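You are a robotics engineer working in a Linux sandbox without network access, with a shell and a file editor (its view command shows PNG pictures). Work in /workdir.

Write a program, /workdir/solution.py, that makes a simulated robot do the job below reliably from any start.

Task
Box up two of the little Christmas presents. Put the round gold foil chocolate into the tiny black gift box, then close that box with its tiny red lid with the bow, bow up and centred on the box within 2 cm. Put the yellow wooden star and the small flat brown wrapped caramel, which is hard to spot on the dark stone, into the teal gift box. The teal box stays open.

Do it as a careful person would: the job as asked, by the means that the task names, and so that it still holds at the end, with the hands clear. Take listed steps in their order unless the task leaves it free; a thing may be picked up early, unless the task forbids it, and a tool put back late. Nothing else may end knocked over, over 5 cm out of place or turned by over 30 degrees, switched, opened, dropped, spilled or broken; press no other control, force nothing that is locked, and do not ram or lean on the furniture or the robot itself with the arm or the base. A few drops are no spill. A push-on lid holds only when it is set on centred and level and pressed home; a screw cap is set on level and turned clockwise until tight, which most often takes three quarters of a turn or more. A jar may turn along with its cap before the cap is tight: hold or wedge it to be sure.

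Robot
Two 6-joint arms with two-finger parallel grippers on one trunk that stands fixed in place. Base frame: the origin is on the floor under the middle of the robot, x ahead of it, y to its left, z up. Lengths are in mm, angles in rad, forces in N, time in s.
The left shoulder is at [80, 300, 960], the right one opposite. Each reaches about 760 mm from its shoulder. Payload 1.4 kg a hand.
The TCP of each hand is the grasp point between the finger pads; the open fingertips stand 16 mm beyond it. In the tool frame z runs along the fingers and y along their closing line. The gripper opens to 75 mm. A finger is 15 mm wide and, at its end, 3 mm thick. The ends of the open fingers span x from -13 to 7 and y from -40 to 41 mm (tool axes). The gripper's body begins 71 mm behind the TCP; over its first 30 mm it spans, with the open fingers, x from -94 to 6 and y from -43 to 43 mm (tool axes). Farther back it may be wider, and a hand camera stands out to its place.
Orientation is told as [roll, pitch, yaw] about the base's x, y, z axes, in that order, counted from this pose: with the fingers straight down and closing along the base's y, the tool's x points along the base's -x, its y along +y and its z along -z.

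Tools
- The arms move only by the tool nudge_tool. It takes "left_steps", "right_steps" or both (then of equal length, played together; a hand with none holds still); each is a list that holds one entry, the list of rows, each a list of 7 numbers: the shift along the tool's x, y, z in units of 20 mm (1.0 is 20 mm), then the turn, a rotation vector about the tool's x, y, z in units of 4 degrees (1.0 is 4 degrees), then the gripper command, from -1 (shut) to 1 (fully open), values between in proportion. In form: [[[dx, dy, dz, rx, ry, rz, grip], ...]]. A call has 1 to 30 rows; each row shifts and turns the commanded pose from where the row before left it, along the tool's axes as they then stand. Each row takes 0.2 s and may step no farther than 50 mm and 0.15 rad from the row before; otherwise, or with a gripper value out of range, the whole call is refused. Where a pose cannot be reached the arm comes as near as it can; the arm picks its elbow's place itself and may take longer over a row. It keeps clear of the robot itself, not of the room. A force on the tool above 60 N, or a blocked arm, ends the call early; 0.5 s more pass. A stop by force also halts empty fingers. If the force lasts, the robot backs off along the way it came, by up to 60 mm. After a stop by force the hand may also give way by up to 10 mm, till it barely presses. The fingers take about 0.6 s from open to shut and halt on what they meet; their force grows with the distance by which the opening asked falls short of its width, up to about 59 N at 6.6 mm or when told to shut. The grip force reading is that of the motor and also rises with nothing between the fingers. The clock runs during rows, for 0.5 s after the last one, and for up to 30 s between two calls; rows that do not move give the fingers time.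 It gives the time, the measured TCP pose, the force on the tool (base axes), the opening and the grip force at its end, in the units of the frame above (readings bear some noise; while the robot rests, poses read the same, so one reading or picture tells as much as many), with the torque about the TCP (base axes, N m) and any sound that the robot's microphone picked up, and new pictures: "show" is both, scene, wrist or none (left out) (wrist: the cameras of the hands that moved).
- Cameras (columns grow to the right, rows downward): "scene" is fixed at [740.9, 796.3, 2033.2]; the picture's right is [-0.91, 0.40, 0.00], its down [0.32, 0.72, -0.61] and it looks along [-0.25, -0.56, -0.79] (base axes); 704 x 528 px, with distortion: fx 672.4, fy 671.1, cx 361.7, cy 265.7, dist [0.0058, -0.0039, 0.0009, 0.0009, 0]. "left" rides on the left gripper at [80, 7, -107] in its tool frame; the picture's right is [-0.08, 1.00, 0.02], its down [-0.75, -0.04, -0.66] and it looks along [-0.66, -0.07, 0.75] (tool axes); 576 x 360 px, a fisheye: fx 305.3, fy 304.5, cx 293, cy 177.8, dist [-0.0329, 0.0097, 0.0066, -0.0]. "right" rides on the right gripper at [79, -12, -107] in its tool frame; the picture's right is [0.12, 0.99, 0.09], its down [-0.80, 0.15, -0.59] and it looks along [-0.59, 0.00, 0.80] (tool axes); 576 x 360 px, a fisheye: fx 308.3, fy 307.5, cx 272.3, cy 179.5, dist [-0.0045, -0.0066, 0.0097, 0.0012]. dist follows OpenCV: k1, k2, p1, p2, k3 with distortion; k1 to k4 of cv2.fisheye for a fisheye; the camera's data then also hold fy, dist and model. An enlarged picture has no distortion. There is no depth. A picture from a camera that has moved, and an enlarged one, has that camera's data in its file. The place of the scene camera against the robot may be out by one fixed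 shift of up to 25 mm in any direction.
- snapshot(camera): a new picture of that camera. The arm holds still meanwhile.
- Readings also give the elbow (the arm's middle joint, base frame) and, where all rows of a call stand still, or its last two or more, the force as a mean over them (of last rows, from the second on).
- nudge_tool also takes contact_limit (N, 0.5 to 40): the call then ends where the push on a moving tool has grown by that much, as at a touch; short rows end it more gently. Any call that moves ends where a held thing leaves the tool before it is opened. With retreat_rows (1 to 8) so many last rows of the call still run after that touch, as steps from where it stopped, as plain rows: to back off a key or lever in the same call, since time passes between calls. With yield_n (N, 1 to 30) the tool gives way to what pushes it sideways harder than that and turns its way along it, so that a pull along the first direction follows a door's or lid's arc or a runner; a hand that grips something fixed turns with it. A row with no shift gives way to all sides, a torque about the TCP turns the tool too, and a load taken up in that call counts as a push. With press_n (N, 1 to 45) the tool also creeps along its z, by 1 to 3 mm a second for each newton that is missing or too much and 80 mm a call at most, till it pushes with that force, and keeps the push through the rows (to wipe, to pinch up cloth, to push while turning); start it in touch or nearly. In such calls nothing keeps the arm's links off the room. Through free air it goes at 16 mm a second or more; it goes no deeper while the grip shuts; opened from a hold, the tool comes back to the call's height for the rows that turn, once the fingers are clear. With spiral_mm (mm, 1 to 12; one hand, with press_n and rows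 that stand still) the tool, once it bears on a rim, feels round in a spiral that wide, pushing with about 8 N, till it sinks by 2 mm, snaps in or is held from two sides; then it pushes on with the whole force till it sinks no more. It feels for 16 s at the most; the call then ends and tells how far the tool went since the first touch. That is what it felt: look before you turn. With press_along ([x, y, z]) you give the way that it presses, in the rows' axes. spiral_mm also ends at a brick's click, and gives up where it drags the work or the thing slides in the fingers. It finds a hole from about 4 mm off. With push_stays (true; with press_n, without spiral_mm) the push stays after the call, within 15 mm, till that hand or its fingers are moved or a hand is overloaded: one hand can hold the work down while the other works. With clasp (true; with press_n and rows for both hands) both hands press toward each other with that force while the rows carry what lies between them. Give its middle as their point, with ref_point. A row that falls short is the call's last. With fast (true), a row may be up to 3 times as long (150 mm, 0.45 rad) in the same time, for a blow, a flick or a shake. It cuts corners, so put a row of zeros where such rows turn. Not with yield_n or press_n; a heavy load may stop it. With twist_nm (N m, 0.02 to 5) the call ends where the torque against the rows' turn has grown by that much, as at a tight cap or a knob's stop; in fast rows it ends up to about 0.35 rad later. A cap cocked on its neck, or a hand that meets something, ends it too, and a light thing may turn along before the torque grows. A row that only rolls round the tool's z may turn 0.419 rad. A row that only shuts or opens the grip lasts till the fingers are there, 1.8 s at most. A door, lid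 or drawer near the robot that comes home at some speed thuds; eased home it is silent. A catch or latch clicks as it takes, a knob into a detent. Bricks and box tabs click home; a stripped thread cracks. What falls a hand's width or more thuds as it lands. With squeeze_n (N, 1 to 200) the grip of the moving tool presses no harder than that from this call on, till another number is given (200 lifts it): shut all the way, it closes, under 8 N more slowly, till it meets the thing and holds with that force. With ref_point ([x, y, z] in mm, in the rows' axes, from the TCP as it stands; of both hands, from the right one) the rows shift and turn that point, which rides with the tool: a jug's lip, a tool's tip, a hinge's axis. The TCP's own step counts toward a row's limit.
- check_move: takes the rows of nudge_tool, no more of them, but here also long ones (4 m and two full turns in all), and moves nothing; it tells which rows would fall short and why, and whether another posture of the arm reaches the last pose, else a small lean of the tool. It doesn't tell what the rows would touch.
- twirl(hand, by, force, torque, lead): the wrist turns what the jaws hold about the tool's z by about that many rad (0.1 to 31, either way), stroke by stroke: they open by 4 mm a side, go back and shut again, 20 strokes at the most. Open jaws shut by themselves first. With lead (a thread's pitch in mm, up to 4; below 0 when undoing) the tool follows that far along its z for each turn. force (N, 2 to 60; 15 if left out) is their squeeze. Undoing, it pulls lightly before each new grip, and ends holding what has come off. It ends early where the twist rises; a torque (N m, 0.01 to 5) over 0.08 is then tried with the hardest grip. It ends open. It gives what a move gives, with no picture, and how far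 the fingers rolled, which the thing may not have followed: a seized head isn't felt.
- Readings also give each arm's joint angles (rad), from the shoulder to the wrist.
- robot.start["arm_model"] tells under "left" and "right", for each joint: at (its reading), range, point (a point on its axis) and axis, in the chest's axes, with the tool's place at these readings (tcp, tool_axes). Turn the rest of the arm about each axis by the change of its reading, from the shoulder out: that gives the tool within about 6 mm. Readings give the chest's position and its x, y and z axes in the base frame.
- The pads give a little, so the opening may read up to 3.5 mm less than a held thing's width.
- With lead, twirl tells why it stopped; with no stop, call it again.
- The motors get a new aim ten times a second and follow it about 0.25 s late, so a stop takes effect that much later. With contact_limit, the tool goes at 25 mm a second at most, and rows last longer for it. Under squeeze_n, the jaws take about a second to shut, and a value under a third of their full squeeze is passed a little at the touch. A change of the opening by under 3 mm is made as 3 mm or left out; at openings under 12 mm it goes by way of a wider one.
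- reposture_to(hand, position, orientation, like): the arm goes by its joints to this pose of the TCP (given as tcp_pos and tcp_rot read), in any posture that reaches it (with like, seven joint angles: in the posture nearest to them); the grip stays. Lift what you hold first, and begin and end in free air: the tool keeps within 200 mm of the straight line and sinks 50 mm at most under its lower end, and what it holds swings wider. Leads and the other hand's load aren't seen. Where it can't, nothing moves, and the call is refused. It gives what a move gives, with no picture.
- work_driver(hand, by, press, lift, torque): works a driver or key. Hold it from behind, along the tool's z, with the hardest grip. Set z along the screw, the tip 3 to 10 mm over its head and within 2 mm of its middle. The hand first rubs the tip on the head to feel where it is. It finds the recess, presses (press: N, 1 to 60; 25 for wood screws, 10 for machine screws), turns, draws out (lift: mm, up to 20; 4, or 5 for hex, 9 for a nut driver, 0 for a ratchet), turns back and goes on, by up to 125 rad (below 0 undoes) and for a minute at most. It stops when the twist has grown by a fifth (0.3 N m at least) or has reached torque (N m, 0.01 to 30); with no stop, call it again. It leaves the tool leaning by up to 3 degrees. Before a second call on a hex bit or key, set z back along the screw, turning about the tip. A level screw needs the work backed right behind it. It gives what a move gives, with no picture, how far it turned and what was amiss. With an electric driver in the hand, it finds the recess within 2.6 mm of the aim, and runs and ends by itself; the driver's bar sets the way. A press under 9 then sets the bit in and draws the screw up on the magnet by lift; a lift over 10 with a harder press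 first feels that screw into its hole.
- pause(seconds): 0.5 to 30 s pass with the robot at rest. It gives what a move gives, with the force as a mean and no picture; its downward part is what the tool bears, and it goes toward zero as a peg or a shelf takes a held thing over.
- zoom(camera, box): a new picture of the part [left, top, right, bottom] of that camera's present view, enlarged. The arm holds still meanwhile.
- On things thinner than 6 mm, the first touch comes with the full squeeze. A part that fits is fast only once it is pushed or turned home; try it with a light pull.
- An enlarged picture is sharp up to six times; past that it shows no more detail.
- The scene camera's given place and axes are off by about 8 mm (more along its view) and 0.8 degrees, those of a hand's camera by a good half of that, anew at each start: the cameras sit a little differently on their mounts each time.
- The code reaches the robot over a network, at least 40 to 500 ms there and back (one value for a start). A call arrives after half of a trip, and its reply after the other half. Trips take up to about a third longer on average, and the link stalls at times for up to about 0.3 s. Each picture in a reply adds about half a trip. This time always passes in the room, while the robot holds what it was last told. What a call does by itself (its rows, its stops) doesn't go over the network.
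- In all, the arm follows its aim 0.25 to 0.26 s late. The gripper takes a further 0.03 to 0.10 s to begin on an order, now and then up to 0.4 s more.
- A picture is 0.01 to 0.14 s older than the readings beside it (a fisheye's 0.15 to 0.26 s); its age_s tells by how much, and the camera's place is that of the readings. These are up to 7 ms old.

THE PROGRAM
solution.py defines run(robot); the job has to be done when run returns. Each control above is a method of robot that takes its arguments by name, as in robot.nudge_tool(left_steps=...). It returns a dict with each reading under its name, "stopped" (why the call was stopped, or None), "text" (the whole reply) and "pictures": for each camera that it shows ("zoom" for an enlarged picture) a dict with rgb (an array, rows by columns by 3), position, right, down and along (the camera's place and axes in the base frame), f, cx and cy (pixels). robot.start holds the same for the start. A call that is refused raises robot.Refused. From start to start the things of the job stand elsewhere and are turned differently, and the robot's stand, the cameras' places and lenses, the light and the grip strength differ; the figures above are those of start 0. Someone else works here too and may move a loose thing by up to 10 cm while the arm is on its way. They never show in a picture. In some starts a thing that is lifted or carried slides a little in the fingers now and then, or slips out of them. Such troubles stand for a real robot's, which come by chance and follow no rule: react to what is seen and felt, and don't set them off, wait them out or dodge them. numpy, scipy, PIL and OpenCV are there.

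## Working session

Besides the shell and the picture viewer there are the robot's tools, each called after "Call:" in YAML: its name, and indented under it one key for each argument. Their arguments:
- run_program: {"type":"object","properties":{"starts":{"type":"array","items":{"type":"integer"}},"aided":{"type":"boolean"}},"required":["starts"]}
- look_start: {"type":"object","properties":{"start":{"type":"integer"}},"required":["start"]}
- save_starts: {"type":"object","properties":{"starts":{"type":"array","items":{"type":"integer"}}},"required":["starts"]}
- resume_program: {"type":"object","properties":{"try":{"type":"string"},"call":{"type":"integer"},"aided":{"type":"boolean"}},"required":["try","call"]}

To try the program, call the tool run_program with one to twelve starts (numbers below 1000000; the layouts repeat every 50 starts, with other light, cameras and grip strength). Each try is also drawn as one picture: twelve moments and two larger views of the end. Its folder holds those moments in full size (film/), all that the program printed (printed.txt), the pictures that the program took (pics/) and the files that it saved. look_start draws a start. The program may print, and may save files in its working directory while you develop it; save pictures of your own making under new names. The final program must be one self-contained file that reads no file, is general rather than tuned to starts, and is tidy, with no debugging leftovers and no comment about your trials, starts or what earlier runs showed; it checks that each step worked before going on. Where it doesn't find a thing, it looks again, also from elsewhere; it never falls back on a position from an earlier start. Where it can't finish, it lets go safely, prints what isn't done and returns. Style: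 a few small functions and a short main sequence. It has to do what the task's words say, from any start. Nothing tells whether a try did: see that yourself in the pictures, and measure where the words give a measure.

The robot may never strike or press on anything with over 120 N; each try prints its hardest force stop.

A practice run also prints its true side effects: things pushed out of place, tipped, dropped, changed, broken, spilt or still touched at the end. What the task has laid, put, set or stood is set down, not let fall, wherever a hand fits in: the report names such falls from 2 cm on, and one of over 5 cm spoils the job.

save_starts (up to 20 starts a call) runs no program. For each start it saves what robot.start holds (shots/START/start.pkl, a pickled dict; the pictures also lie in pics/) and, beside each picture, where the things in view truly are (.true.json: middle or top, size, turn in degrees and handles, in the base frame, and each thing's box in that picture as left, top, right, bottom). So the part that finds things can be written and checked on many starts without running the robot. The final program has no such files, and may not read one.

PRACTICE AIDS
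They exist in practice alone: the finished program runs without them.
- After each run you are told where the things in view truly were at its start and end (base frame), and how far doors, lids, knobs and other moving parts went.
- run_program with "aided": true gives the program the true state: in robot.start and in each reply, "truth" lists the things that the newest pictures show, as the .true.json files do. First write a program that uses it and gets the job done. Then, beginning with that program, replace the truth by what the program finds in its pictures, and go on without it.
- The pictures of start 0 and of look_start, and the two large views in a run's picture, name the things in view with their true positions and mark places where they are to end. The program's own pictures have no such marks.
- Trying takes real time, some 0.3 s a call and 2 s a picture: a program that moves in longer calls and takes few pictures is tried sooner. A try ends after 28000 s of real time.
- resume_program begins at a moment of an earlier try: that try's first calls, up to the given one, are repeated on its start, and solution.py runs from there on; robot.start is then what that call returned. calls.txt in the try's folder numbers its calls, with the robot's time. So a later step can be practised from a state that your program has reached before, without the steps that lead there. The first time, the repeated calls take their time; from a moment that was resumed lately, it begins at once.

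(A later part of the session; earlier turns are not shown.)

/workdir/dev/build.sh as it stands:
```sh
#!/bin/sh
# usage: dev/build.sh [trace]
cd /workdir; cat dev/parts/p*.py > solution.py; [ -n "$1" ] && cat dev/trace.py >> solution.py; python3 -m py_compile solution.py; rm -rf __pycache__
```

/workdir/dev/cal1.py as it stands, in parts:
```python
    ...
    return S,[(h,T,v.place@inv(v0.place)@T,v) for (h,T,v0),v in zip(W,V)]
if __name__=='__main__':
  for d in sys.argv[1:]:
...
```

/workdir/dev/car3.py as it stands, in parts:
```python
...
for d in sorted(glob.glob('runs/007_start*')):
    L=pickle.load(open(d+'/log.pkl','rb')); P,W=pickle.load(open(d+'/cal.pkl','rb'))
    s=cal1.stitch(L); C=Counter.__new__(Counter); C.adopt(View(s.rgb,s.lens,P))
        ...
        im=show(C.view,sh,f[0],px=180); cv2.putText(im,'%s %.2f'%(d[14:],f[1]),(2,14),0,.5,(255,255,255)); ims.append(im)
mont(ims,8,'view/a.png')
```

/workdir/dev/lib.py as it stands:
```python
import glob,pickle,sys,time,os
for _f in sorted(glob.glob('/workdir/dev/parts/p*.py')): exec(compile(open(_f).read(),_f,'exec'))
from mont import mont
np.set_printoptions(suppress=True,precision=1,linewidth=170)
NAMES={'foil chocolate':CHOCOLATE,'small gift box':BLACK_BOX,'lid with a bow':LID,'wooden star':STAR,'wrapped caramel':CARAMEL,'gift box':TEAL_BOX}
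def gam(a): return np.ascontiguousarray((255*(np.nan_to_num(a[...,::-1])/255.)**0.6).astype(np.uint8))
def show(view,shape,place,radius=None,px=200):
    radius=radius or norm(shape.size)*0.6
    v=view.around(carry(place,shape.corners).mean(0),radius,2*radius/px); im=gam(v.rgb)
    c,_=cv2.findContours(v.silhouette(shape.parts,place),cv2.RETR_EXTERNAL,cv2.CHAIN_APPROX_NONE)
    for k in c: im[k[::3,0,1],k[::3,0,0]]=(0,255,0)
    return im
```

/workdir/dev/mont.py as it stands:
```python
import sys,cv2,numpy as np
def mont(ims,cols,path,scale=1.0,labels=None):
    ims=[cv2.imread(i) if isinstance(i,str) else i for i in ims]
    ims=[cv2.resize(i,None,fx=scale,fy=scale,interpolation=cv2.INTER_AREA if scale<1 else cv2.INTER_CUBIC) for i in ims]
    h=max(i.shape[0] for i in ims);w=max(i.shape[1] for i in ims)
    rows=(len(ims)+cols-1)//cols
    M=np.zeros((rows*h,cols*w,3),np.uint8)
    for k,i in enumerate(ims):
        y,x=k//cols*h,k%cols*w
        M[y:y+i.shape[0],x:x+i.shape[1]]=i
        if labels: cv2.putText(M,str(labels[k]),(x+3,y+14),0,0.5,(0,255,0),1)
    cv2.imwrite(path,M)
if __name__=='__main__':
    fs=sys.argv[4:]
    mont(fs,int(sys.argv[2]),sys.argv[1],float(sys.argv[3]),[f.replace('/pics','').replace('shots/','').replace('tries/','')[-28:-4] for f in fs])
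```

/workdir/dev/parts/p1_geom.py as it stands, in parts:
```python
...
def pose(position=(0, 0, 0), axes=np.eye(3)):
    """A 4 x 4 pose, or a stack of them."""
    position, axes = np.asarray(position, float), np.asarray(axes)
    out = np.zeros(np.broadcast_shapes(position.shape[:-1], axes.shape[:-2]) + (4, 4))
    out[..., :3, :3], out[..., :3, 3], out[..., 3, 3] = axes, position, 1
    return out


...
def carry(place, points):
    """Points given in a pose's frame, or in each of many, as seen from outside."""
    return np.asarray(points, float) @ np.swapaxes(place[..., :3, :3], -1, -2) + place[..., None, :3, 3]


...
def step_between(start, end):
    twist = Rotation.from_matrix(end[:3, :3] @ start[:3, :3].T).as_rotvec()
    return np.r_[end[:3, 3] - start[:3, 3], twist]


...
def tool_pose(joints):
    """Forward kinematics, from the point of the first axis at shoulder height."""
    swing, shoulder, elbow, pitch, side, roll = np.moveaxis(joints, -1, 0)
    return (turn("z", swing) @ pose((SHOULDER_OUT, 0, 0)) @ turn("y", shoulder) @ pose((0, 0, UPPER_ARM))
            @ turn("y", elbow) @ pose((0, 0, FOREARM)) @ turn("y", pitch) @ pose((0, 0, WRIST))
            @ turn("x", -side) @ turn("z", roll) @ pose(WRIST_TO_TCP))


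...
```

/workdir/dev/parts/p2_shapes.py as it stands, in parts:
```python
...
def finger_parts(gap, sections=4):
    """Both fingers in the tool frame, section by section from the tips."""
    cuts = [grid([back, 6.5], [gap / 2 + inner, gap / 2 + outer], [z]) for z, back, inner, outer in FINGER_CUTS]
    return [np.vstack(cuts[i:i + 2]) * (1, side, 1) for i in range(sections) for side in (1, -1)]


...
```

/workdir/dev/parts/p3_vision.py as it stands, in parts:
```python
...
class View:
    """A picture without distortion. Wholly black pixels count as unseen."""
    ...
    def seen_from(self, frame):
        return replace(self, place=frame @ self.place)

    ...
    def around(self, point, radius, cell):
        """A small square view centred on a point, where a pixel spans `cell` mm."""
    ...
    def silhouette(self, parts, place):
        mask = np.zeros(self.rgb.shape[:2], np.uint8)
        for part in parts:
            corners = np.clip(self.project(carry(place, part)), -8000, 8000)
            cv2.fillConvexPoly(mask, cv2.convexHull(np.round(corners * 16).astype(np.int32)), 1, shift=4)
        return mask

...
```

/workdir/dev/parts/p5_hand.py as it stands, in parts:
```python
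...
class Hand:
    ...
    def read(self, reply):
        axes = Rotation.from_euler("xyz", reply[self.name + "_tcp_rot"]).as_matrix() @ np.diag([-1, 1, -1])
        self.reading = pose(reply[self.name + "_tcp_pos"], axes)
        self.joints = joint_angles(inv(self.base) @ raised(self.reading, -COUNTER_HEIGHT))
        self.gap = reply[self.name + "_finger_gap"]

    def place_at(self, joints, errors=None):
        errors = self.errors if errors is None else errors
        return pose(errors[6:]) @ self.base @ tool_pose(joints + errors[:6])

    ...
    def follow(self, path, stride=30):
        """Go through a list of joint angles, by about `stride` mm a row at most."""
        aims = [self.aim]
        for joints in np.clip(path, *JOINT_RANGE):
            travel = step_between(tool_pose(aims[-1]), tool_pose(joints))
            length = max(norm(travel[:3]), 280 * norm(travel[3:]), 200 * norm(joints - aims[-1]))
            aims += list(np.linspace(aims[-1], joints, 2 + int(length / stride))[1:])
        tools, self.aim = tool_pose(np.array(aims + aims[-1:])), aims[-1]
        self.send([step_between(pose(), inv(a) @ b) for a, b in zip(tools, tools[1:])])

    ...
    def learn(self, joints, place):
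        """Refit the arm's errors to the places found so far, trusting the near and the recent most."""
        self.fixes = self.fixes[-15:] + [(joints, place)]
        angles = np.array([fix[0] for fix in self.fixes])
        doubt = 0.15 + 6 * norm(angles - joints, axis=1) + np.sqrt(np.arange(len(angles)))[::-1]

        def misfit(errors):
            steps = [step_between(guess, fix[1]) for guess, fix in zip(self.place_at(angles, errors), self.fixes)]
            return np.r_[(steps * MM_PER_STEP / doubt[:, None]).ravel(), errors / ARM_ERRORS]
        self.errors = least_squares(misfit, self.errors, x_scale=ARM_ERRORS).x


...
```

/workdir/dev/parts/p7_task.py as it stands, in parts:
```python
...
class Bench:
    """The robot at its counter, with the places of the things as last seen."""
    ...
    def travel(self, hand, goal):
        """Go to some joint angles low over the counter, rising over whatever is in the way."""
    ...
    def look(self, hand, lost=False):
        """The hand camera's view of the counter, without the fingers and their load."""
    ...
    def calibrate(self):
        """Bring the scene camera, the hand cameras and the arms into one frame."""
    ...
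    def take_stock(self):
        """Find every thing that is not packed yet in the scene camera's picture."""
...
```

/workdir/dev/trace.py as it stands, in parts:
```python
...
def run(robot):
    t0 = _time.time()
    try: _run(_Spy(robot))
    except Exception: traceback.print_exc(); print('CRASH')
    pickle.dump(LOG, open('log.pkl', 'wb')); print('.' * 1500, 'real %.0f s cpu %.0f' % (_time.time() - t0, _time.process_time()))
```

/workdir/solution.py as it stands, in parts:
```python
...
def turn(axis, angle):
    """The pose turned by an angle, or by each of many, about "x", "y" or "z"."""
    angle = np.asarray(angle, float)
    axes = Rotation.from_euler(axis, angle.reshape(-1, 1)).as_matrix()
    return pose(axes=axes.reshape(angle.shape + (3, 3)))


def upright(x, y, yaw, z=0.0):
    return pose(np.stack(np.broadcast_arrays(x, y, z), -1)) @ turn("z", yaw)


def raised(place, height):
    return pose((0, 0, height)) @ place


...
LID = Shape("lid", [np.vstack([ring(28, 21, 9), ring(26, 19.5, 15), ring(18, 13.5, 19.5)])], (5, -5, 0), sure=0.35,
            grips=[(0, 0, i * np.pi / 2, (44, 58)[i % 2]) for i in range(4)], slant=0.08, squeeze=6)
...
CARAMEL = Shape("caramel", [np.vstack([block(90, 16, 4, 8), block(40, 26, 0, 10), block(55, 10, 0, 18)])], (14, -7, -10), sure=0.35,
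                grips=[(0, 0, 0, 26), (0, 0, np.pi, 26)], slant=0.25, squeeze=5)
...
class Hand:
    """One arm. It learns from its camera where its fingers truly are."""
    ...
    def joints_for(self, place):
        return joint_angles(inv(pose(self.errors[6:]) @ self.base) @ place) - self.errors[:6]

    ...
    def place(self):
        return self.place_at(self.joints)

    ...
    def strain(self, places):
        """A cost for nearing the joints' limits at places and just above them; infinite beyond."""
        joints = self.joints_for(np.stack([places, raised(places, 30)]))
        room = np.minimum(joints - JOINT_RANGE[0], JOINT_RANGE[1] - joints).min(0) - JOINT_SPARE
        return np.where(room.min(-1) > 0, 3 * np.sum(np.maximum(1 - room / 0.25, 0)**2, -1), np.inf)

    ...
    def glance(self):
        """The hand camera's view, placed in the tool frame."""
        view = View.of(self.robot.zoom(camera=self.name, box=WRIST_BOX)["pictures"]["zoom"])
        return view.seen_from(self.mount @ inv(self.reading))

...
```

Call:
run_program:
  starts: [3]
  aided: true

```text
start 3: the program ran to its end; ended at 15 s after 18 calls; force stops 0; side effects: none; picture: runs/012_start3/film.png
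truly, at the start (base frame, mm): foil chocolate middle [530.0, -177.0, 919.0], turned -47.0 degrees; small gift box middle [498.0, -419.0, 924.0], turned 139.0 degrees; lid with a bow middle [442.0, -177.0, 920.0], turned 48.0 degrees; wooden star middle [445.0, 259.0, 919.0], turned 51.0 degrees; gift box middle [487.0, 126.0, 942.0], turned 76.0 degrees; wrapped caramel middle [516.0, -48.0, 920.0], turned 66.0 degrees; front packing tape middle [619.0, -409.0, 996.0], turned -95.0 degrees; marker pen middle [695.0, -217.0, 919.0], turned -105.0 degrees; top kitchen chest drawer middle [657.0, -114.0, 779.0], slid to 0.0 (shut 0.0, open 585.0); mug middle [681.0, 182.0, 960.0], turned -154.0 degrees; marker cap middle [744.0, -232.0, 919.0], turned -105.0 degrees
truly, at the end (base frame, mm): foil chocolate middle [530.0, -177.0, 919.0], turned -47.0 degrees; small gift box middle [498.0, -419.0, 924.0], turned 139.0 degrees; lid with a bow middle [442.0, -177.0, 920.0], turned 48.0 degrees; wooden star middle [445.0, 259.0, 919.0], turned 51.0 degrees; gift box middle [487.0, 126.0, 942.0], turned 76.0 degrees; wrapped caramel middle [516.0, -48.0, 920.0], turned 66.0 degrees; mug middle [681.0, 182.0, 960.0], turned -154.0 degrees; teaspoon middle [792.0, -11.0, 916.0], turned -166.0 degrees; top kitchen chest drawer middle [657.0, -114.0, 779.0], slid to 0.0 (shut 0.0, open 585.0); marker pen middle [695.0, -217.0, 919.0], turned -105.0 degrees; fruit coaster middle [815.0, 23.0, 913.0], turned -156.0 degrees; box lid middle [475.0, -707.0, 932.0], turned -67.0 degrees; ribbon middle [845.0, 135.0, 912.0]; marker cap middle [744.0, -232.0, 919.0], turned -105.0 degrees; front packing tape middle [619.0, -409.0, 996.0], turned -95.0 degrees
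truly, parts that move: top kitchen chest drawer slides from 0 (shut) to 585 (open) mm: 0 at the start, 0 to 0 on the way, 0 at the end
py", line 975, in run
    try: _run(_Spy(robot))
         ~~~~^^^^^^^^^^^^^
  File "solution.py", line 894, in run
    bench.calibrate()
    ~~~~~~~~~~~~~~~^^
  File "solution.py", line 803, in calibrate
    hand.follow([hand.posture(*PARKED)], stride=40)
    ~~~~~~~~~~~^^^^^^^^^^^^^^^^^^^^^^^^^^^^^^^^^^^^
  File "solution.py", line 552, in follow
    self.send([step_between(pose(), inv(a) @ b) for a, b in zip(tools, tools[1:])])
    ~~~~~~~~~^^^^^^^^^^^^^^^^^^^^^^^^^^^^^^^^^^^^^^^^^^^^^^^^^^^^^^^^^^^^^^^^^^^^^^
  File "solution.py", line 538, in send
    reply = self.robot.nudge_tool(**{self.name + "_steps": [rows[first:first + 30]]}, **options)
  File "solution.py", line 967, in g
    r = f(**k); _state['n'] += 1
           ~~~~~~~~~~~~^^
Refused: row 1 steps farther than a row can; nothing moved
CRASH
........................................................................................................................................................................................................................................................................................................................................................................................................................................................................................................................................................................................................................................................................................................................................................................................................................................................................................................................................................................................................................................................................................................................................................................................................................................................................................................................................................................................................................................................................................................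.................................................... real 19 s cpu 1
```

```bash
cd /workdir && cat runs/012_start3/printed.txt | cut -c1-170 | head -150
```

```text
mount left [ 5.2 -2.  -4.6]
mount right [ 0.7  4.3 -6.8]
Traceback (most recent call last):
  File "solution.py", line 975, in run
    try: _run(_Spy(robot))
         ~~~~^^^^^^^^^^^^^
  File "solution.py", line 894, in run
    bench.calibrate()
    ~~~~~~~~~~~~~~~^^
  File "solution.py", line 803, in calibrate
    hand.follow([hand.posture(*PARKED)], stride=40)
    ~~~~~~~~~~~^^^^^^^^^^^^^^^^^^^^^^^^^^^^^^^^^^^^
  File "solution.py", line 552, in follow
    self.send([step_between(pose(), inv(a) @ b) for a, b in zip(tools, tools[1:])])
    ~~~~~~~~~^^^^^^^^^^^^^^^^^^^^^^^^^^^^^^^^^^^^^^^^^^^^^^^^^^^^^^^^^^^^^^^^^^^^^^
  File "solution.py", line 538, in send
    reply = self.robot.nudge_tool(**{self.name + "_steps": [rows[first:first + 30]]}, **options)
  File "solution.py", line 967, in g
    r = f(**k); _state['n'] += 1
Refused: row 1 steps farther than a row can; nothing moved
CRASH
..........................................................................................................................................................................
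```

```bash
cd /workdir && python3 - <<'E'
s=open('/workdir/dev/parts/p5_hand.py').read()
s=s.replace('''            travel = step_between(tool_pose(aims[-1]), tool_pose(joints))
            length = max(norm(travel[:3]), 280 * norm(travel[3:]), 200 * norm(joints - aims[-1]))
''','''            course = tool_pose(np.linspace(aims[-1], joints, 11))
            length = 10 * norm(np.reshape(step_between(course[:-1], course[1:]) * np.repeat([1, 290], 3), (-1, 3)), axis=1).max()
''').replace('''[step_between(pose(), inv(a) @ b) for a, b in zip(tools, tools[1:])]''','''step_between(pose(), inv(tools[:-1]) @ tools[1:])''')
s=s.replace('''        angles = np.array([fix[0] for fix in self.fixes])
''','''        angles, places = map(np.array, zip(*self.fixes))
''').replace('''[step_between(guess, fix[1]) for guess, fix in zip(self.place_at(angles, errors), self.fixes)]''','''step_between(self.place_at(angles, errors), places)''')
open('/workdir/dev/parts/p5_hand.py','w').write(s)
s=open('/workdir/dev/parts/p1_geom.py').read()
s=s.replace('''    twist = Rotation.from_matrix(end[:3, :3] @ start[:3, :3].T).as_rotvec()
    return np.r_[end[:3, 3] - start[:3, 3], twist]''','''    twist = Rotation.from_matrix(end[..., :3, :3] @ np.swapaxes(start[..., :3, :3], -1, -2)).as_rotvec()
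    return np.concatenate([end[..., :3, 3] - start[..., :3, 3], twist], -1)''')
open('/workdir/dev/parts/p1_geom.py','w').write(s)
E
sed -i "s/print('.' \* 1500, /print(' ' * 1500, /" dev/trace.py; dev/build.sh t
```

```text
(no output)
```

Call:
run_program:
  starts: [3]
  aided: true

```text
start 3: the program ran to its end; ended at 163 s after 122 calls; force stops 0; side effects: ring box lid broken; ring box lid is still touched; present star is still touched; picture: runs/013_start3/film.png
truly, at the start (base frame, mm): foil chocolate middle [530.0, -177.0, 919.0], turned -47.0 degrees; small gift box middle [498.0, -419.0, 924.0], turned 139.0 degrees; lid with a bow middle [442.0, -177.0, 920.0], turned 48.0 degrees; wooden star middle [445.0, 259.0, 919.0], turned 51.0 degrees; gift box middle [487.0, 126.0, 942.0], turned 76.0 degrees; wrapped caramel middle [516.0, -48.0, 920.0], turned 66.0 degrees; front packing tape middle [619.0, -409.0, 996.0], turned -95.0 degrees; marker pen middle [695.0, -217.0, 919.0], turned -105.0 degrees; top kitchen chest drawer middle [657.0, -114.0, 779.0], slid to 0.0 (shut 0.0, open 585.0); mug middle [681.0, 182.0, 960.0], turned -154.0 degrees; marker cap middle [744.0, -232.0, 919.0], turned -105.0 degrees
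truly, at the end (base frame, mm): foil chocolate middle [496.0, -419.0, 923.0], turned -59.0 degrees; small gift box middle [495.0, -420.0, 924.0], turned 139.0 degrees; lid with a bow middle [204.0, -463.0, 996.0], turned -61.0 degrees; wooden star middle [451.0, 257.0, 923.0], turned 51.0 degrees; gift box middle [487.0, 126.0, 942.0], turned 76.0 degrees; wrapped caramel middle [516.0, -48.0, 920.0], turned 66.0 degrees; mug middle [681.0, 182.0, 960.0], turned -154.0 degrees; box lid middle [475.0, -707.0, 932.0], turned -67.0 degrees; plastic cup middle [764.0, 383.0, 810.0], turned -102.0 degrees; front packing tape middle [619.0, -409.0, 996.0], turned -95.0 degrees; teaspoon middle [792.0, -11.0, 916.0], turned -166.0 degrees; ribbon middle [845.0, 135.0, 912.0]; fruit coaster middle [815.0, 23.0, 913.0], turned -156.0 degrees
truly, parts that move: top kitchen chest drawer slides from 0 (shut) to 585 (open) mm: 0 at the start, 0 to 0 on the way, 0 at the end; second kitchen chest drawer slides from 0 (shut) to 585 (open) mm: 0 at the start, 0 to 0 on the way, 0 at the end
 self.pick(hand, thing, grasp, width)
    ~~~~~~~~~^^^^^^^^^^^^^^^^^^^^^^^^^^^
  File "solution.py", line 919, in g
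    r = f(*a, **k)
  File "solution.py", line 845, in pick
    self.rise(hand)
    ~~~~~~~~~^^^^^^
  File "solution.py", line 757, in rise
    hand.steer(raised(hand.place, 25))
    ~~~~~~~~~~^^^^^^^^^^^^^^^^^^^^^^^^
  File "solution.py", line 559, in steer
    self.follow([joint_angles(shifted(tool_pose(self.aim), step))], stride=7)
    ~~~~~~~~~~~^^^^^^^^^^^^^^^^^^^^^^^^^^^^^^^^^^^^^^^^^^^^^^^^^^^^^^^^^^^^^^
  File "solution.py", line 552, in follow
    self.send(step_between(pose(), inv(tools[:-1]) @ tools[1:]))
    ~~~~~~~~~^^^^^^^^^^^^^^^^^^^^^^^^^^^^^^^^^^^^^^^^^^^^^^^^^^^
  File "solution.py", line 542, in send
    raise Setback(f"the {self.name} arm stopped: {reply['stopped'] or 'out of reach'}")
<run_path>.Setback: the left arm stopped: stopped in row 4 (left hand): the held thing left the tool; the commanded pose is now the measured one
CRASH
                                                                                                                                                                                                                                                                                                                                                                                                                                                                                                                                                                                                                                                                                                                                                                                                                                                                                                                                                                                                                                                                                                                                                                                                                                                                                                                                                                                                                                                                                                                                                             real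 197 s cpu 23
```

```bash
cd /workdir && cat runs/013_start3/printed.txt | sed 's/   */ /g' | cut -c1-170 | head -150
```

```text
mount left [ 5.3 -1.9 -4.8]
mount right [ 0.5 4.1 -7.1]
#25 take_stock .
 search teal box (([458.7 122.3 0.0 y76 t0] 0.71) ([458.8 122.3 0.0 y76 t0] 0.71))
 search star (([418.3 254.2 0.0 y-4 t0] 0.79) ([422.3 -202.1 0.0 y26 t0] 0.24))
 search lid (([410.4 -185.1 0.0 y39 t0] 0.83) ([410.5 -185.3 0.0 y42 t0] 0.83))
 search black box (([466.1 -426.4 0.0 y139 t0] 0.82) ([721.7 -211.5 0.0 y167 t0] 0.29))
 search chocolate (([499.5 -183.2 0.0 y13 t0] 0.81) ([499.4 -183.3 0.0 y-16 t0] 0.81))
 search caramel (([488.2 -49.2 0.0 y140 t0] 0.59) ([770.6 42.2 0.0 y25 t0] 0.50))
 plan_move (left right) . . chocolate black box . -> (right [-3.0 -3.0 19.3 y-135 t22] 23.00 None)
#25 pick . right chocolate [-3.0 -3.0 19.3 y-135 t22] 23.00
 look8 [498.2 -188.4 81.6 y-122 t25] reg 125 [ 1.8 -0.2 -1. ]
 search chocolate (([499.4 -183.8 0.0 y15 t0] 0.81) ([499.3 -183.9 0.0 y-23 t0] 0.81))
 look9 [498.3 -188.0 57.1 y-119 t22] reg 104 [-0.3 -0.6 0.5]
 look10 [497.8 -188.0 43.7 y-120 t22] reg 95 [ 0.6 0.3 -0.8]
 look11 [497.3 -188.1 39.7 y-120 t21] reg 91 [ 0.4 -0.2 -0.6]
#34 touch_down . right [497.3 -187.5 19.3 y-120 t22]
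 look12 [498.2 -187.2 23.2 y-119 t23] reg 77 [ 0.2 -0. 1. ]
 grip 0.0 -> gap 21.1 force 5.4 [499.1 -186.4 21.6 y-120 t22]
 look13 [496.8 -186.5 54.0 y-119 t23] reg 92 [-0.1 0.2 -1.2]
#47 seat . right black box
 best_seat . right black box -> [464.4 -428.2 29.3 y-131 t22]
 look14 [458.5 -425.3 105.0 y-129 t26] reg 108 [-4. 2. 0.2]
 search black box (([466.3 -426.2 0.0 y139 t0] 0.79) ([466.3 -426.2 0.0 y138 t0] 0.79))
 best_seat . right black box -> [464.6 -428.0 32.3 y-131 t22]
#49 release . right [464.6 -428.0 32.3 y-131 t22] 24.31 1.20 5.00
 look15 [464.9 -427.6 72.1 y-131 t22] reg 91 [ 0.4 -0.5 -0.8]
 look16 [465.1 -428.0 70.2 y-131 t22] reg 89 [-0.2 -0.2 0.1]
 look17 [463.6 -427.1 56.5 y-132 t22] reg 80 [ 0.1 0.6 -0.8]
 look18 [464.4 -427.4 56.8 y-131 t22] reg 82 [-0.1 -0.3 -0.1]
#57 touch_down . right [464.6 -428.0 32.3 y-131 t22]
 look19 [465.4 -427.9 31.7 y-131 t22] reg 73 [ 0.7 0.2 -0.1]
 grip 26.1 -> gap 26.2 force 0.1 [465.3 -428.3 31.5 y-131 t22]
 look20 [465.2 -428.6 31.5 y-131 t22] reg 73 [-0.1 -0.3 -0.1]
 look21 [462.4 -427.9 86.6 y-130 t24] reg 104 [-1. -0.6 0.7]
 plan_move (left right) . . lid black box . -> (right [-4.3 0.0 19.3 y180 t22] 44.00 None)
#66 pick . right lid [-4.3 0.0 19.3 y180 t22] 44.00
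 look22 [409.9 -187.6 72.6 y-138 t25] reg 113 [0.5 1.9 0.6]
 search lid (([411.4 -179.9 0.0 y53 t0] 0.71) ([412.6 -181.9 0.0 y45 t0] 0.69))
 look23 [406.9 -183.5 64.8 y-127 t23] reg 107 [0.4 0.6 0.5]
 look24 [408.8 -182.4 54.3 y-127 t22] reg 96 [ 0.4 -0.4 -0.1]
 look25 [409.9 -182.1 48.0 y-127 t22] reg 93 [-0.2 0.7 0.1]
#74 touch_down . right [408.8 -183.4 19.3 y-127 t22]
 look26 [410.3 -183.5 20.2 y-126 t22] reg 71 [ 0.7 -0.7 0.1]
 grip 0.0 -> gap 36.5 force 9.0 [410.8 -183.6 20.4 y-126 t23]
 look27 [407.4 -184.9 50.3 y-126 t23] reg 85 [-0.5 0.4 -1. ]
#83 seat . right black box
 best_seat . right black box -> [463.8 -424.0 44.4 y139 t23]
 look28 [462.6 -421.1 85.9 y139 t23] reg 93 [-1.9 0.8 1.1]
 search black box (([466.6 -426.8 0.0 y138 t0] 0.80) ([466.6 -426.8 0.0 y138 t0] 0.80))
 best_seat . right black box -> [464.1 -424.6 44.4 y139 t23]
#86 release . right [464.1 -424.6 44.4 y139 t23] 8.00 1.20 5.00
 look29 [463.0 -424.7 79.5 y138 t23] reg 92 [-0.1 -0.2 0.6]
 look30 [465.2 -425.5 64.8 y138 t23] reg 87 [-0. -0. -0.3]
 look31 [464.6 -425.0 57.4 y138 t23] reg 81 [-0.3 0.1 -0.2]
#92 touch_down . right [464.1 -424.6 44.4 y139 t23]
 look32 [466.2 -426.2 46.6 y138 t24] reg 81 [ 0.6 -0.6 0.3]
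 grip 28.8 -> gap 28.8 force 0.8 [466.9 -425.6 46.8 y138 t24]
 look33 [467.0 -425.1 46.9 y138 t24] reg 84 [0.1 0.4 0.2]
 look34 [455.8 -421.7 54.0 y139 t21] reg 92 [ 0.1 -0.1 -1.1]
 plan_move (left right) . . star teal box . -> (left [-9.3 0.0 19.1 y180 t15] 42.00 None)
#107 pick . left star [-9.3 0.0 19.1 y180 t15] 42.00
 look35 [407.5 254.9 75.8 y177 t19] reg 54 [ 2.7 -0.4 -2.3]
 search star (([419.1 253.7 0.0 y-3 t0] 0.82) ([419.1 253.6 0.0 y-4 t0] 0.82))
 look36 [412.6 255.3 56.2 y176 t16] reg 42 [ 0.5 0.1 -0.6]
 look37 [412.4 255.0 51.2 y176 t16] reg 41 [-0.1 -0. 0.2]
 look38 [408.3 254.2 38.7 y176 t15] reg 34 [ 0.1 0.3 -0.3]
#115 touch_down . left [409.8 254.2 19.1 y177 t15]
 look39 [410.5 253.8 20.0 y176 t16] reg 32 [-0.1 -0.2 0.4]
 grip 0.0 -> gap 46.8 force 14.6 [410.5 253.7 20.4 y176 t16]
SETBACK #122 the left arm stopped: stopped in row 4 (left hand): the held thing left the tool; the commanded pose is now the measured one
Traceback (most recent call last):
 File "solution.py", line 975, in run
 try: _run(_Spy(robot))
 ~~~~^^^^^^^^^^^^^
 File "solution.py", line 897, in run
 bench.pack(thing, box)
 ~~~~~~~~~~^^^^^^^^^^^^
 File "solution.py", line 886, in pack
 self.pick(hand, thing, grasp, width)
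 ~~~~~~~~~^^^^^^^^^^^^^^^^^^^^^^^^^^^
 File "solution.py", line 919, in g
 r = f(*a, **k)
 File "solution.py", line 845, in pick
 self.rise(hand)
 ~~~~~~~~~^^^^^^
 File "solution.py", line 757, in rise
 hand.steer(raised(hand.place, 25))
 ~~~~~~~~~~^^^^^^^^^^^^^^^^^^^^^^^^
 File "solution.py", line 559, in steer
 self.follow([joint_angles(shifted(tool_pose(self.aim), step))], stride=7)
 ~~~~~~~~~~~^^^^^^^^^^^^^^^^^^^^^^^^^^^^^^^^^^^^^^^^^^^^^^^^^^^^^^^^^^^^^^
 File "solution.py", line 552, in follow
 self.send(step_between(pose(), inv(tools[:-1]) @ tools[1:]))
 ~~~~~~~~~^^^^^^^^^^^^^^^^^^^^^^^^^^^^^^^^^^^^^^^^^^^^^^^^^^^
 File "solution.py", line 542, in send
 raise Setback(f"the {self.name} arm stopped: {reply['stopped'] or 'out of reach'}")
<run_path>.Setback: the left arm stopped: stopped in row 4 (left hand): the held thing left the tool; the commanded pose is now the measured one
CRASH
 real 197 s cpu 23
```

```bash
cd /workdir && cat > dev/looks.py <<'E'
import sys; sys.path.insert(0,'dev')
from lib import *
# usage: looks.py run half px idx...   (crop of +-half px about the fingertips, upright)
BY={s.name:s for s in NAMES.values()}
def view_of(l,world=True):
    v=View(cv2.imdecode(l['jpg'],1),l['lens'],l['eye']); return v.seen_from(l['place']) if world else v
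def draw(im,v,parts,place,col):
    c,_=cv2.findContours(v.silhouette(parts,place),cv2.RETR_EXTERNAL,cv2.CHAIN_APPROX_NONE)
    for k in c: im[k[::3,0,1],k[::3,0,0]]=col
def load(d): return pickle.load(open(glob.glob('runs/%s*'%d if '_' not in d else 'runs/'+d)[0]+'/log.pkl','rb'))
if __name__=='__main__':
    L=load(sys.argv[1]); r=float(sys.argv[2]); px=int(sys.argv[3]); ims=[]
    for i in map(int,sys.argv[4:]):
        l=L['looks'][i]; v=view_of(l).around(carry(l['place'],[[0,0,14]])[0],r,2*r/px); im=gam(v.rgb)
        draw(im,v,finger_parts(l['gap'],2),l['place'],(255,255,0))
        for n,p in l.get('places',{}).items():
            if n!=l['load'] and norm(p[:3,3]-l['place'][:3,3])<170: draw(im,v,BY[n].parts,p,(0,255,0))
        if l['load']: draw(im,v,BY[l['load']].parts,l['place']@l['hold'],(255,0,255))
        im=im[::-1,::-1].copy(); cv2.putText(im,'%d %s'%(i,l['tag']),(2,14),0,.5,(255,255,255)); ims.append(im)
    mont(ims,min(len(ims),1600//px),'view/a.png')
E
python3 dev/looks.py 013 50 400 0 1 12 13 19 21 22 26 27 28 32 39
```

```text
(no output)
```

View /workdir/view/a.png

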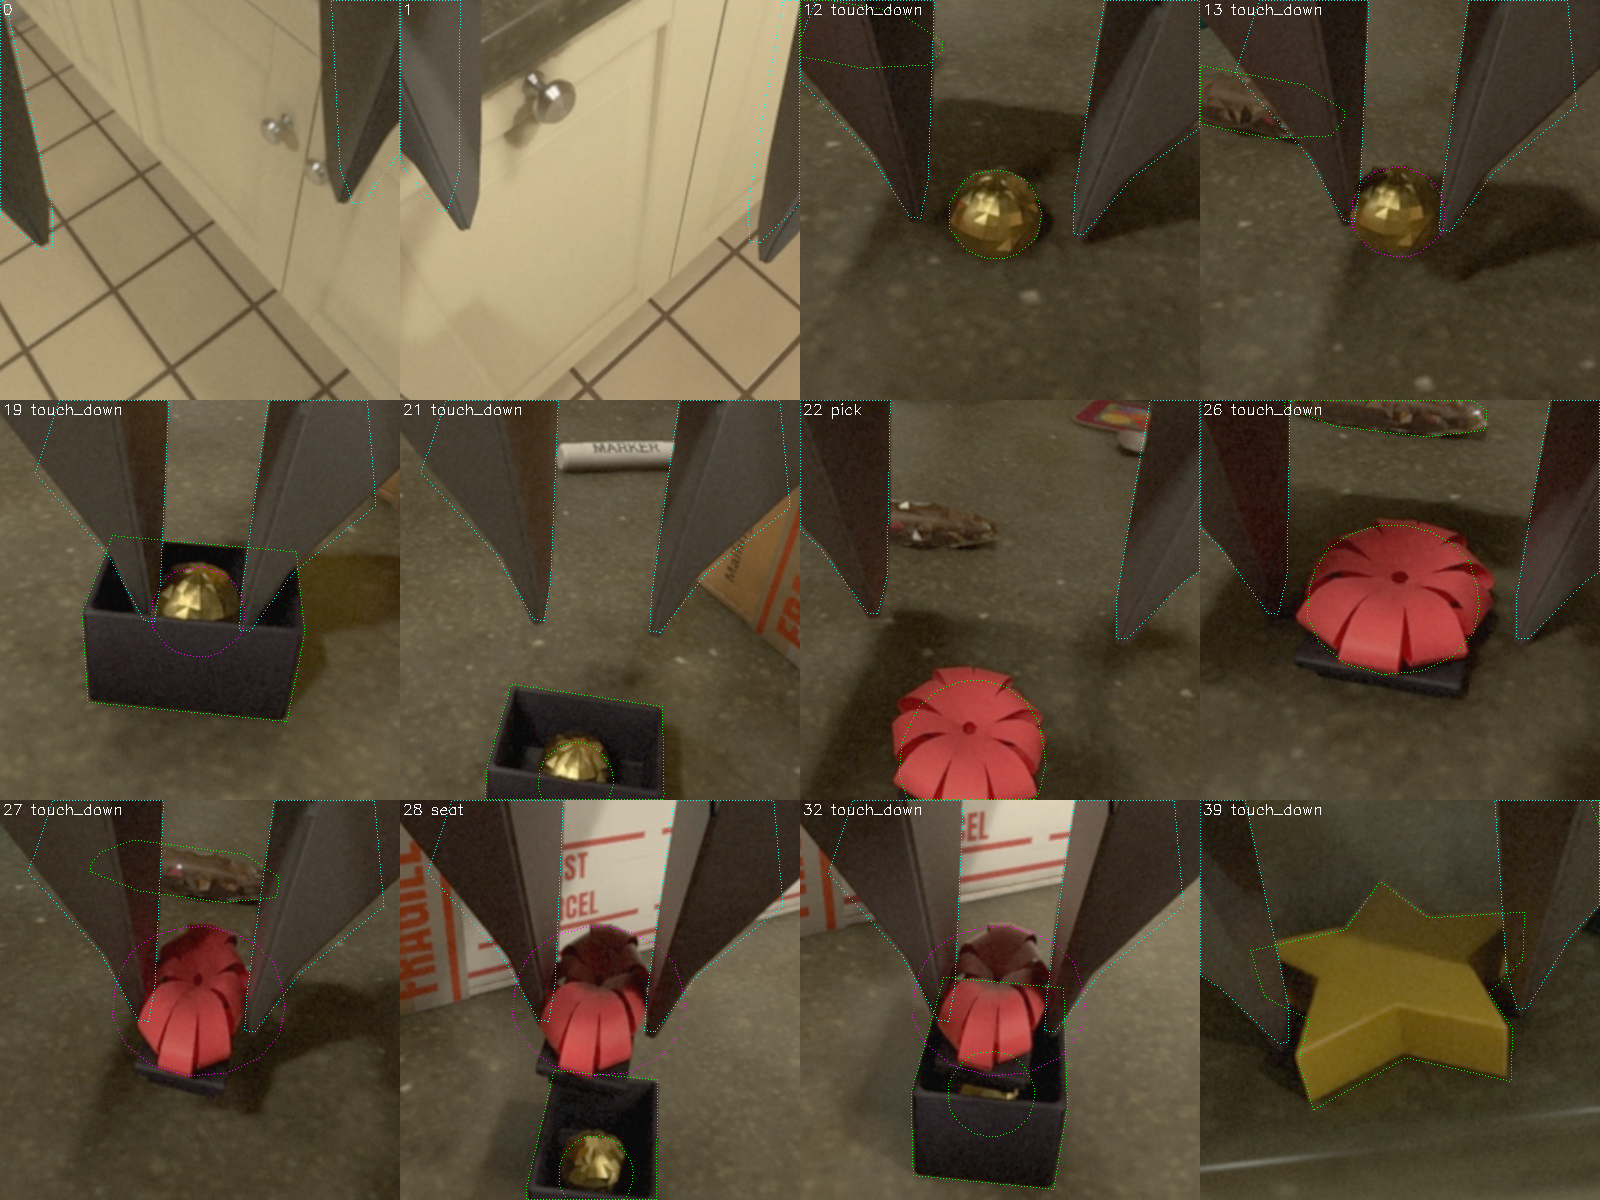

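```bash
cd /workdir && sed -n 72,84p runs/013_start3/calls.txt; sed -n 115,123p runs/013_start3/calls.txt; cat > dev/t_lid.py <<'E'
def run(robot):
    h=Hand(robot,'right'); ims=[]
    def shot(t):
        v=h.glance().around(np.array([0,0,14.]),40,.3); im=np.nan_to_num(v.rgb[::-1,::-1,::-1]).astype(np.uint8).copy(); cv2.putText(im,t,(2,14),0,.5,(255,255,255)); ims.append(im)
    def grip(o,**k):
        r=robot.nudge_tool(right_steps=[[[0,0,0,0,0,0,2*o/75-1]]*5],**k); print('%g:%.1f/%.1f'%(o,r['right_finger_gap'],r['right_grip_force']),[l for l in r['text'].split('\n') if 'sound' in l],end=' ')
    grip(49,squeeze_n=200)
    for o in (45,43,41,39,37,35):
        grip(o); r=robot.pause(seconds=3); print(r['right_finger_gap'],r['right_grip_force'],end=' '); shot(str(o)); grip(50); shot('open'); print()
    cv2.imwrite('m.png',np.vstack([np.hstack(ims[::2]),np.hstack(ims[1::2])]))
E
cat dev/parts/p[0-5]*.py dev/t_lid.py > solution.py
```

```text
72 98.2 s zoom
73 99.5 s nudge_tool
74 99.6 s zoom
75 101.2 s nudge_tool
76 102.3 s nudge_tool
77 103.3 s nudge_tool
78 104.3 s nudge_tool
79 104.3 s zoom
80 106.7 s nudge_tool
81 108.8 s nudge_tool
82 109.9 s nudge_tool
83 110.0 s zoom
84 116.9 s nudge_tool
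115 154.0 s zoom
116 155.3 s nudge_tool
117 156.4 s nudge_tool
118 157.4 s nudge_tool
119 158.4 s nudge_tool
120 158.4 s zoom
121 160.9 s nudge_tool
122 162.5 s nudge_tool
```

Call:
resume_program:
  try: "013_start3"
  call: 79
  aided: true

```text
start 3: the program ran to its end; ended at 147 s after 31 calls; force stops 0; side effects: none; picture: runs/014_start3/film.png
truly, at the start (base frame, mm): foil chocolate middle [530.0, -177.0, 919.0], turned -47.0 degrees; small gift box middle [498.0, -419.0, 924.0], turned 139.0 degrees; lid with a bow middle [442.0, -177.0, 920.0], turned 48.0 degrees; wooden star middle [445.0, 259.0, 919.0], turned 51.0 degrees; gift box middle [487.0, 126.0, 942.0], turned 76.0 degrees; wrapped caramel middle [516.0, -48.0, 920.0], turned 66.0 degrees; front packing tape middle [619.0, -409.0, 996.0], turned -95.0 degrees; marker pen middle [695.0, -217.0, 919.0], turned -105.0 degrees; top kitchen chest drawer middle [657.0, -114.0, 779.0], slid to 0.0 (shut 0.0, open 585.0); mug middle [681.0, 182.0, 960.0], turned -154.0 degrees; marker cap middle [744.0, -232.0, 919.0], turned -105.0 degrees
truly, at the end (base frame, mm): foil chocolate middle [499.0, -418.0, 923.0], turned -59.0 degrees; small gift box middle [498.0, -419.0, 924.0], turned 139.0 degrees; lid with a bow middle [441.0, -176.0, 920.0], turned 47.0 degrees; wooden star middle [445.0, 259.0, 919.0], turned 51.0 degrees; gift box middle [487.0, 126.0, 942.0], turned 76.0 degrees; wrapped caramel middle [516.0, -48.0, 920.0], turned 66.0 degrees; marker pen middle [695.0, -217.0, 919.0], turned -105.0 degrees; top kitchen chest drawer middle [657.0, -114.0, 779.0], slid to 0.0 (shut 0.0, open 585.0); front packing tape middle [619.0, -409.0, 996.0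], turned -95.0 degrees; marker cap middle [744.0, -232.0, 919.0], turned -105.0 degrees; teaspoon middle [792.0, -11.0, 916.0], turned -166.0 degrees; second kitchen chest drawer middle [657.0, -114.0, 635.0], slid to 0.0 (shut 0.0, open 585.0); brown parcel end middle [771.0, -395.0, 996.0], turned -95.0 degrees; fruit coaster middle [815.0, 23.0, 913.0], turned -156.0 degrees; top packing tape middle [769.0, -422.0, 1081.0], turned -95.0 degrees; mug middle [681.0, 182.0, 960.0], turned -154.0 degrees
truly, parts that move: top kitchen chest drawer slides from 0 (shut) to 585 (open) mm: 0 at the start, 0 to 0 on the way, 0 at the end; second kitchen chest drawer slides from 0 (shut) to 585 (open) mm: 0 at the start, 0 to 0 on the way, 0 at the end
49:49.2/0.4 [] 45:45.4/0.7 [] 45.4 0.3 50:50.4/0.0 [] 
43:41.5/2.8 [] 41.3 2.3 50:50.4/0.0 [] 
41:39.8/1.2 [] 39.8 0.7 50:49.9/0.0 [] 
39:38.9/0.8 [] 38.9 0.3 50:49.9/0.1 [] 
37:37.2/1.0 [] 37.0 0.2 50:49.9/0.0 [] 
35:35.0/0.7 [] 35.0 0.8 50:50.2/0.0 []
```

```bash
cd /workdir && cp $(ls -d runs/014*)/m.png view/a.png
```

```text
(no output)
```

View /workdir/view/a.png

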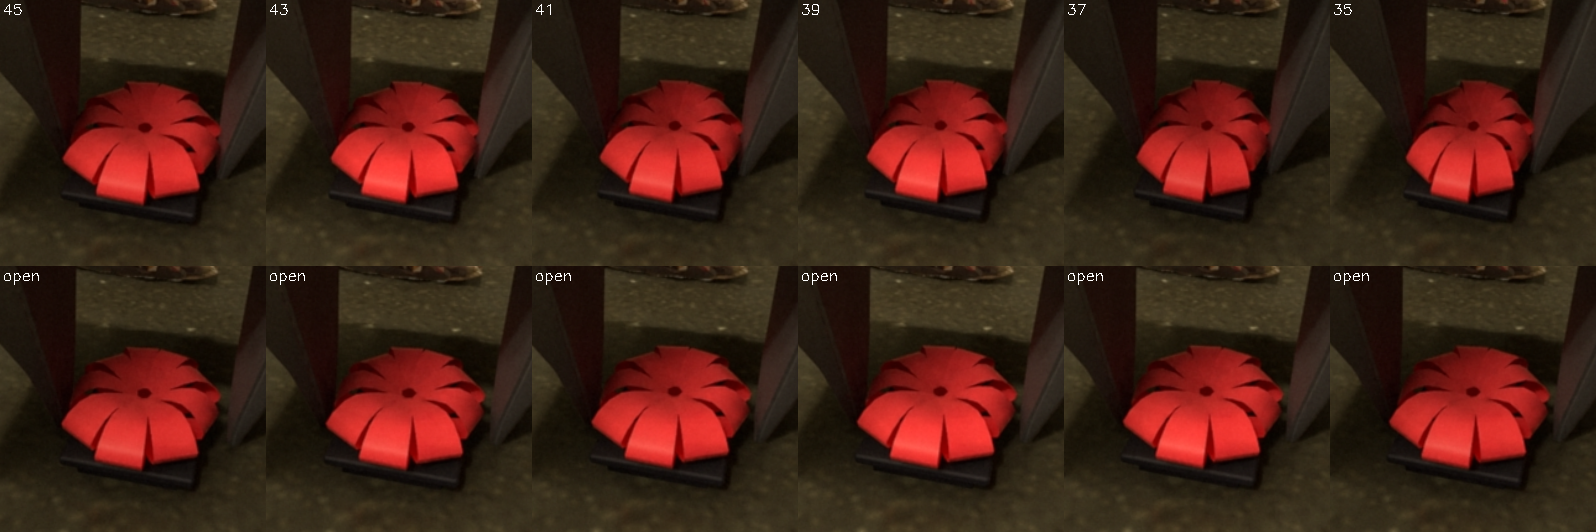

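```bash
cd /workdir && cat > dev/t_star.py <<'E'
def run(robot):
    h=Hand(robot,'left'); ims=[]
    def shot(t):
        v=h.glance().around(np.array([0,0,14.]),55,.4); im=np.nan_to_num(v.rgb[::-1,::-1,::-1]*2).clip(0,255).astype(np.uint8).copy(); cv2.putText(im,t,(2,14),0,.5,(255,255,255)); ims.append(im)
    def up(d,**k):
        s=h.place[2,:3]*d/20
        r=robot.nudge_tool(left_steps=[[[*map(float,s),0,0,0,-1]]],show='wrist',**k); t=[t for t in r['truth'] if t['name']=='wooden star'][0]
        print(r['left_tcp_pos'],r['left_finger_gap'],r['left_grip_force'],r['stopped'] and 'STOP',t['centre'],t['tilt'],t['foot_top_z']); shot(str(d))
    up(0)
    for i in range(5): up(7)
    cv2.imwrite('m.png',np.hstack(ims))
E
cat dev/parts/p[0-5]*.py dev/t_star.py > solution.py
```

```text
(no output)
```

Call:
resume_program:
  try: "013_start3"
  call: 121
  aided: true

```text
start 3: the program ran to its end; ended at 166 s after 12 calls; force stops 0; side effects: ring box lid broken; ring box lid is still touched; present star is still touched; picture: runs/015_start3/film.png
truly, at the start (base frame, mm): foil chocolate middle [530.0, -177.0, 919.0], turned -47.0 degrees; small gift box middle [498.0, -419.0, 924.0], turned 139.0 degrees; lid with a bow middle [442.0, -177.0, 920.0], turned 48.0 degrees; wooden star middle [445.0, 259.0, 919.0], turned 51.0 degrees; gift box middle [487.0, 126.0, 942.0], turned 76.0 degrees; wrapped caramel middle [516.0, -48.0, 920.0], turned 66.0 degrees; front packing tape middle [619.0, -409.0, 996.0], turned -95.0 degrees; marker pen middle [695.0, -217.0, 919.0], turned -105.0 degrees; top kitchen chest drawer middle [657.0, -114.0, 779.0], slid to 0.0 (shut 0.0, open 585.0); mug middle [681.0, 182.0, 960.0],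 turned -154.0 degrees; marker cap middle [744.0, -232.0, 919.0], turned -105.0 degrees
truly, at the end (base frame, mm): foil chocolate middle [496.0, -419.0, 923.0], turned -59.0 degrees; small gift box middle [495.0, -420.0, 924.0], turned 139.0 degrees; lid with a bow middle [204.0, -463.0, 996.0], turned -61.0 degrees; wooden star middle [450.0, 257.0, 940.0], turned 51.0 degrees; gift box middle [487.0, 126.0, 942.0], turned 76.0 degrees; wrapped caramel middle [516.0, -48.0, 920.0], turned 66.0 degrees; mug middle [681.0, 182.0, 960.0], turned -154.0 degrees; box lid middle [475.0, -707.0, 932.0], turned -67.0 degrees; plastic cup middle [764.0, 383.0, 810.0], turned -102.0 degrees; front packing tape middle [619.0, -409.0, 996.0], turned -95.0 degrees; teaspoon middle [792.0, -11.0, 916.0], turned -166.0 degrees; ribbon middle [845.0, 135.0, 912.0]; fruit coaster middle [815.0, 23.0, 913.0], turned -156.0 degrees
truly, parts that move: top kitchen chest drawer slides from 0 (shut) to 585 (open) mm: 0 at the start, 0 to 0 on the way, 0 at the end; second kitchen chest drawer slides from 0 (shut) to 585 (open) mm: 0 at the start, 0 to 0 on the way, 0 at the end
[439.7, 254.6, 929.5] 46.8 14.5 None [450.0, 258.0, 919.0] 0 [911.0, 927.0]
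[438.6, 255.9, 930.2] 45.1 13.0 None [450.0, 258.0, 919.0] 0 [911.0, 927.0]
[435.6, 255.1, 933.9] 41.3 14.4 None [449.0, 258.0, 922.0] 1 [913.0, 930.0]
[437.1, 254.9, 941.9] 41.3 14.0 None [451.0, 258.0, 929.0] 1 [921.0, 938.0]
[436.7, 254.8, 947.2] 41.3 14.1 None [450.0, 258.0, 935.0] 1 [926.0, 943.0]
[436.5, 254.1, 953.1] 41.3 14.3 None [450.0, 257.0, 940.0] 1 [932.0, 949.0]
```

```bash
cd /workdir && cp $(ls -d runs/015*)/m.png view/a.png
```

```text
(no output)
```

View /workdir/view/a.png

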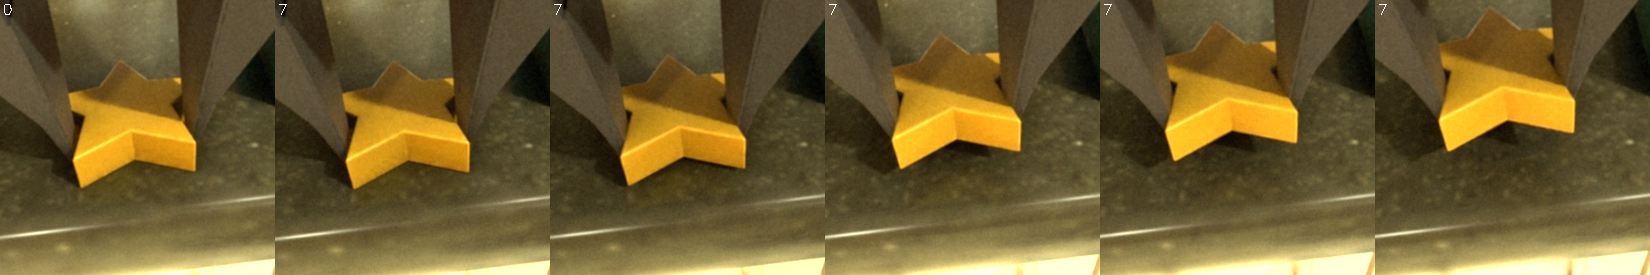

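```bash
cd /workdir && python3 - <<'E'
s=open('/workdir/dev/parts/p7_task.py').read()
s=s[:s.index('def run(robot)')]+'''
def run(robot):
    b=Bench(robot); b.calibrate(); b.take_stock(); h=b.hands[1]
    for sh,P in ((LID,[(-100,20,40),(-60,35,30),(-42,45,28),(-10,5,60),(0,40,30),(48,45,28),(48,5,60),(85,30,35),(125,15,45)]),(CARAMEL,[(-40,35,35),(0,25,45),(50,40,35),(90,25,45)])):
        for yaw,lean,z in P:
            t=upright(*b.places[sh][:2,3],np.radians(yaw),z+20)@pose((12,0,0))@turn('y',np.pi-np.radians(lean))
            if np.isfinite(h.strain(raised(t,-25))): b.travel(h,h.joints_for(t)); b.look(h)
            else: print('skip',yaw)
'''
open('/workdir/dev/t_shape.py','w').write(s)
E
cat dev/parts/p[0-6]*.py dev/t_shape.py dev/trace.py > solution.py
```

```text
(no output)
```

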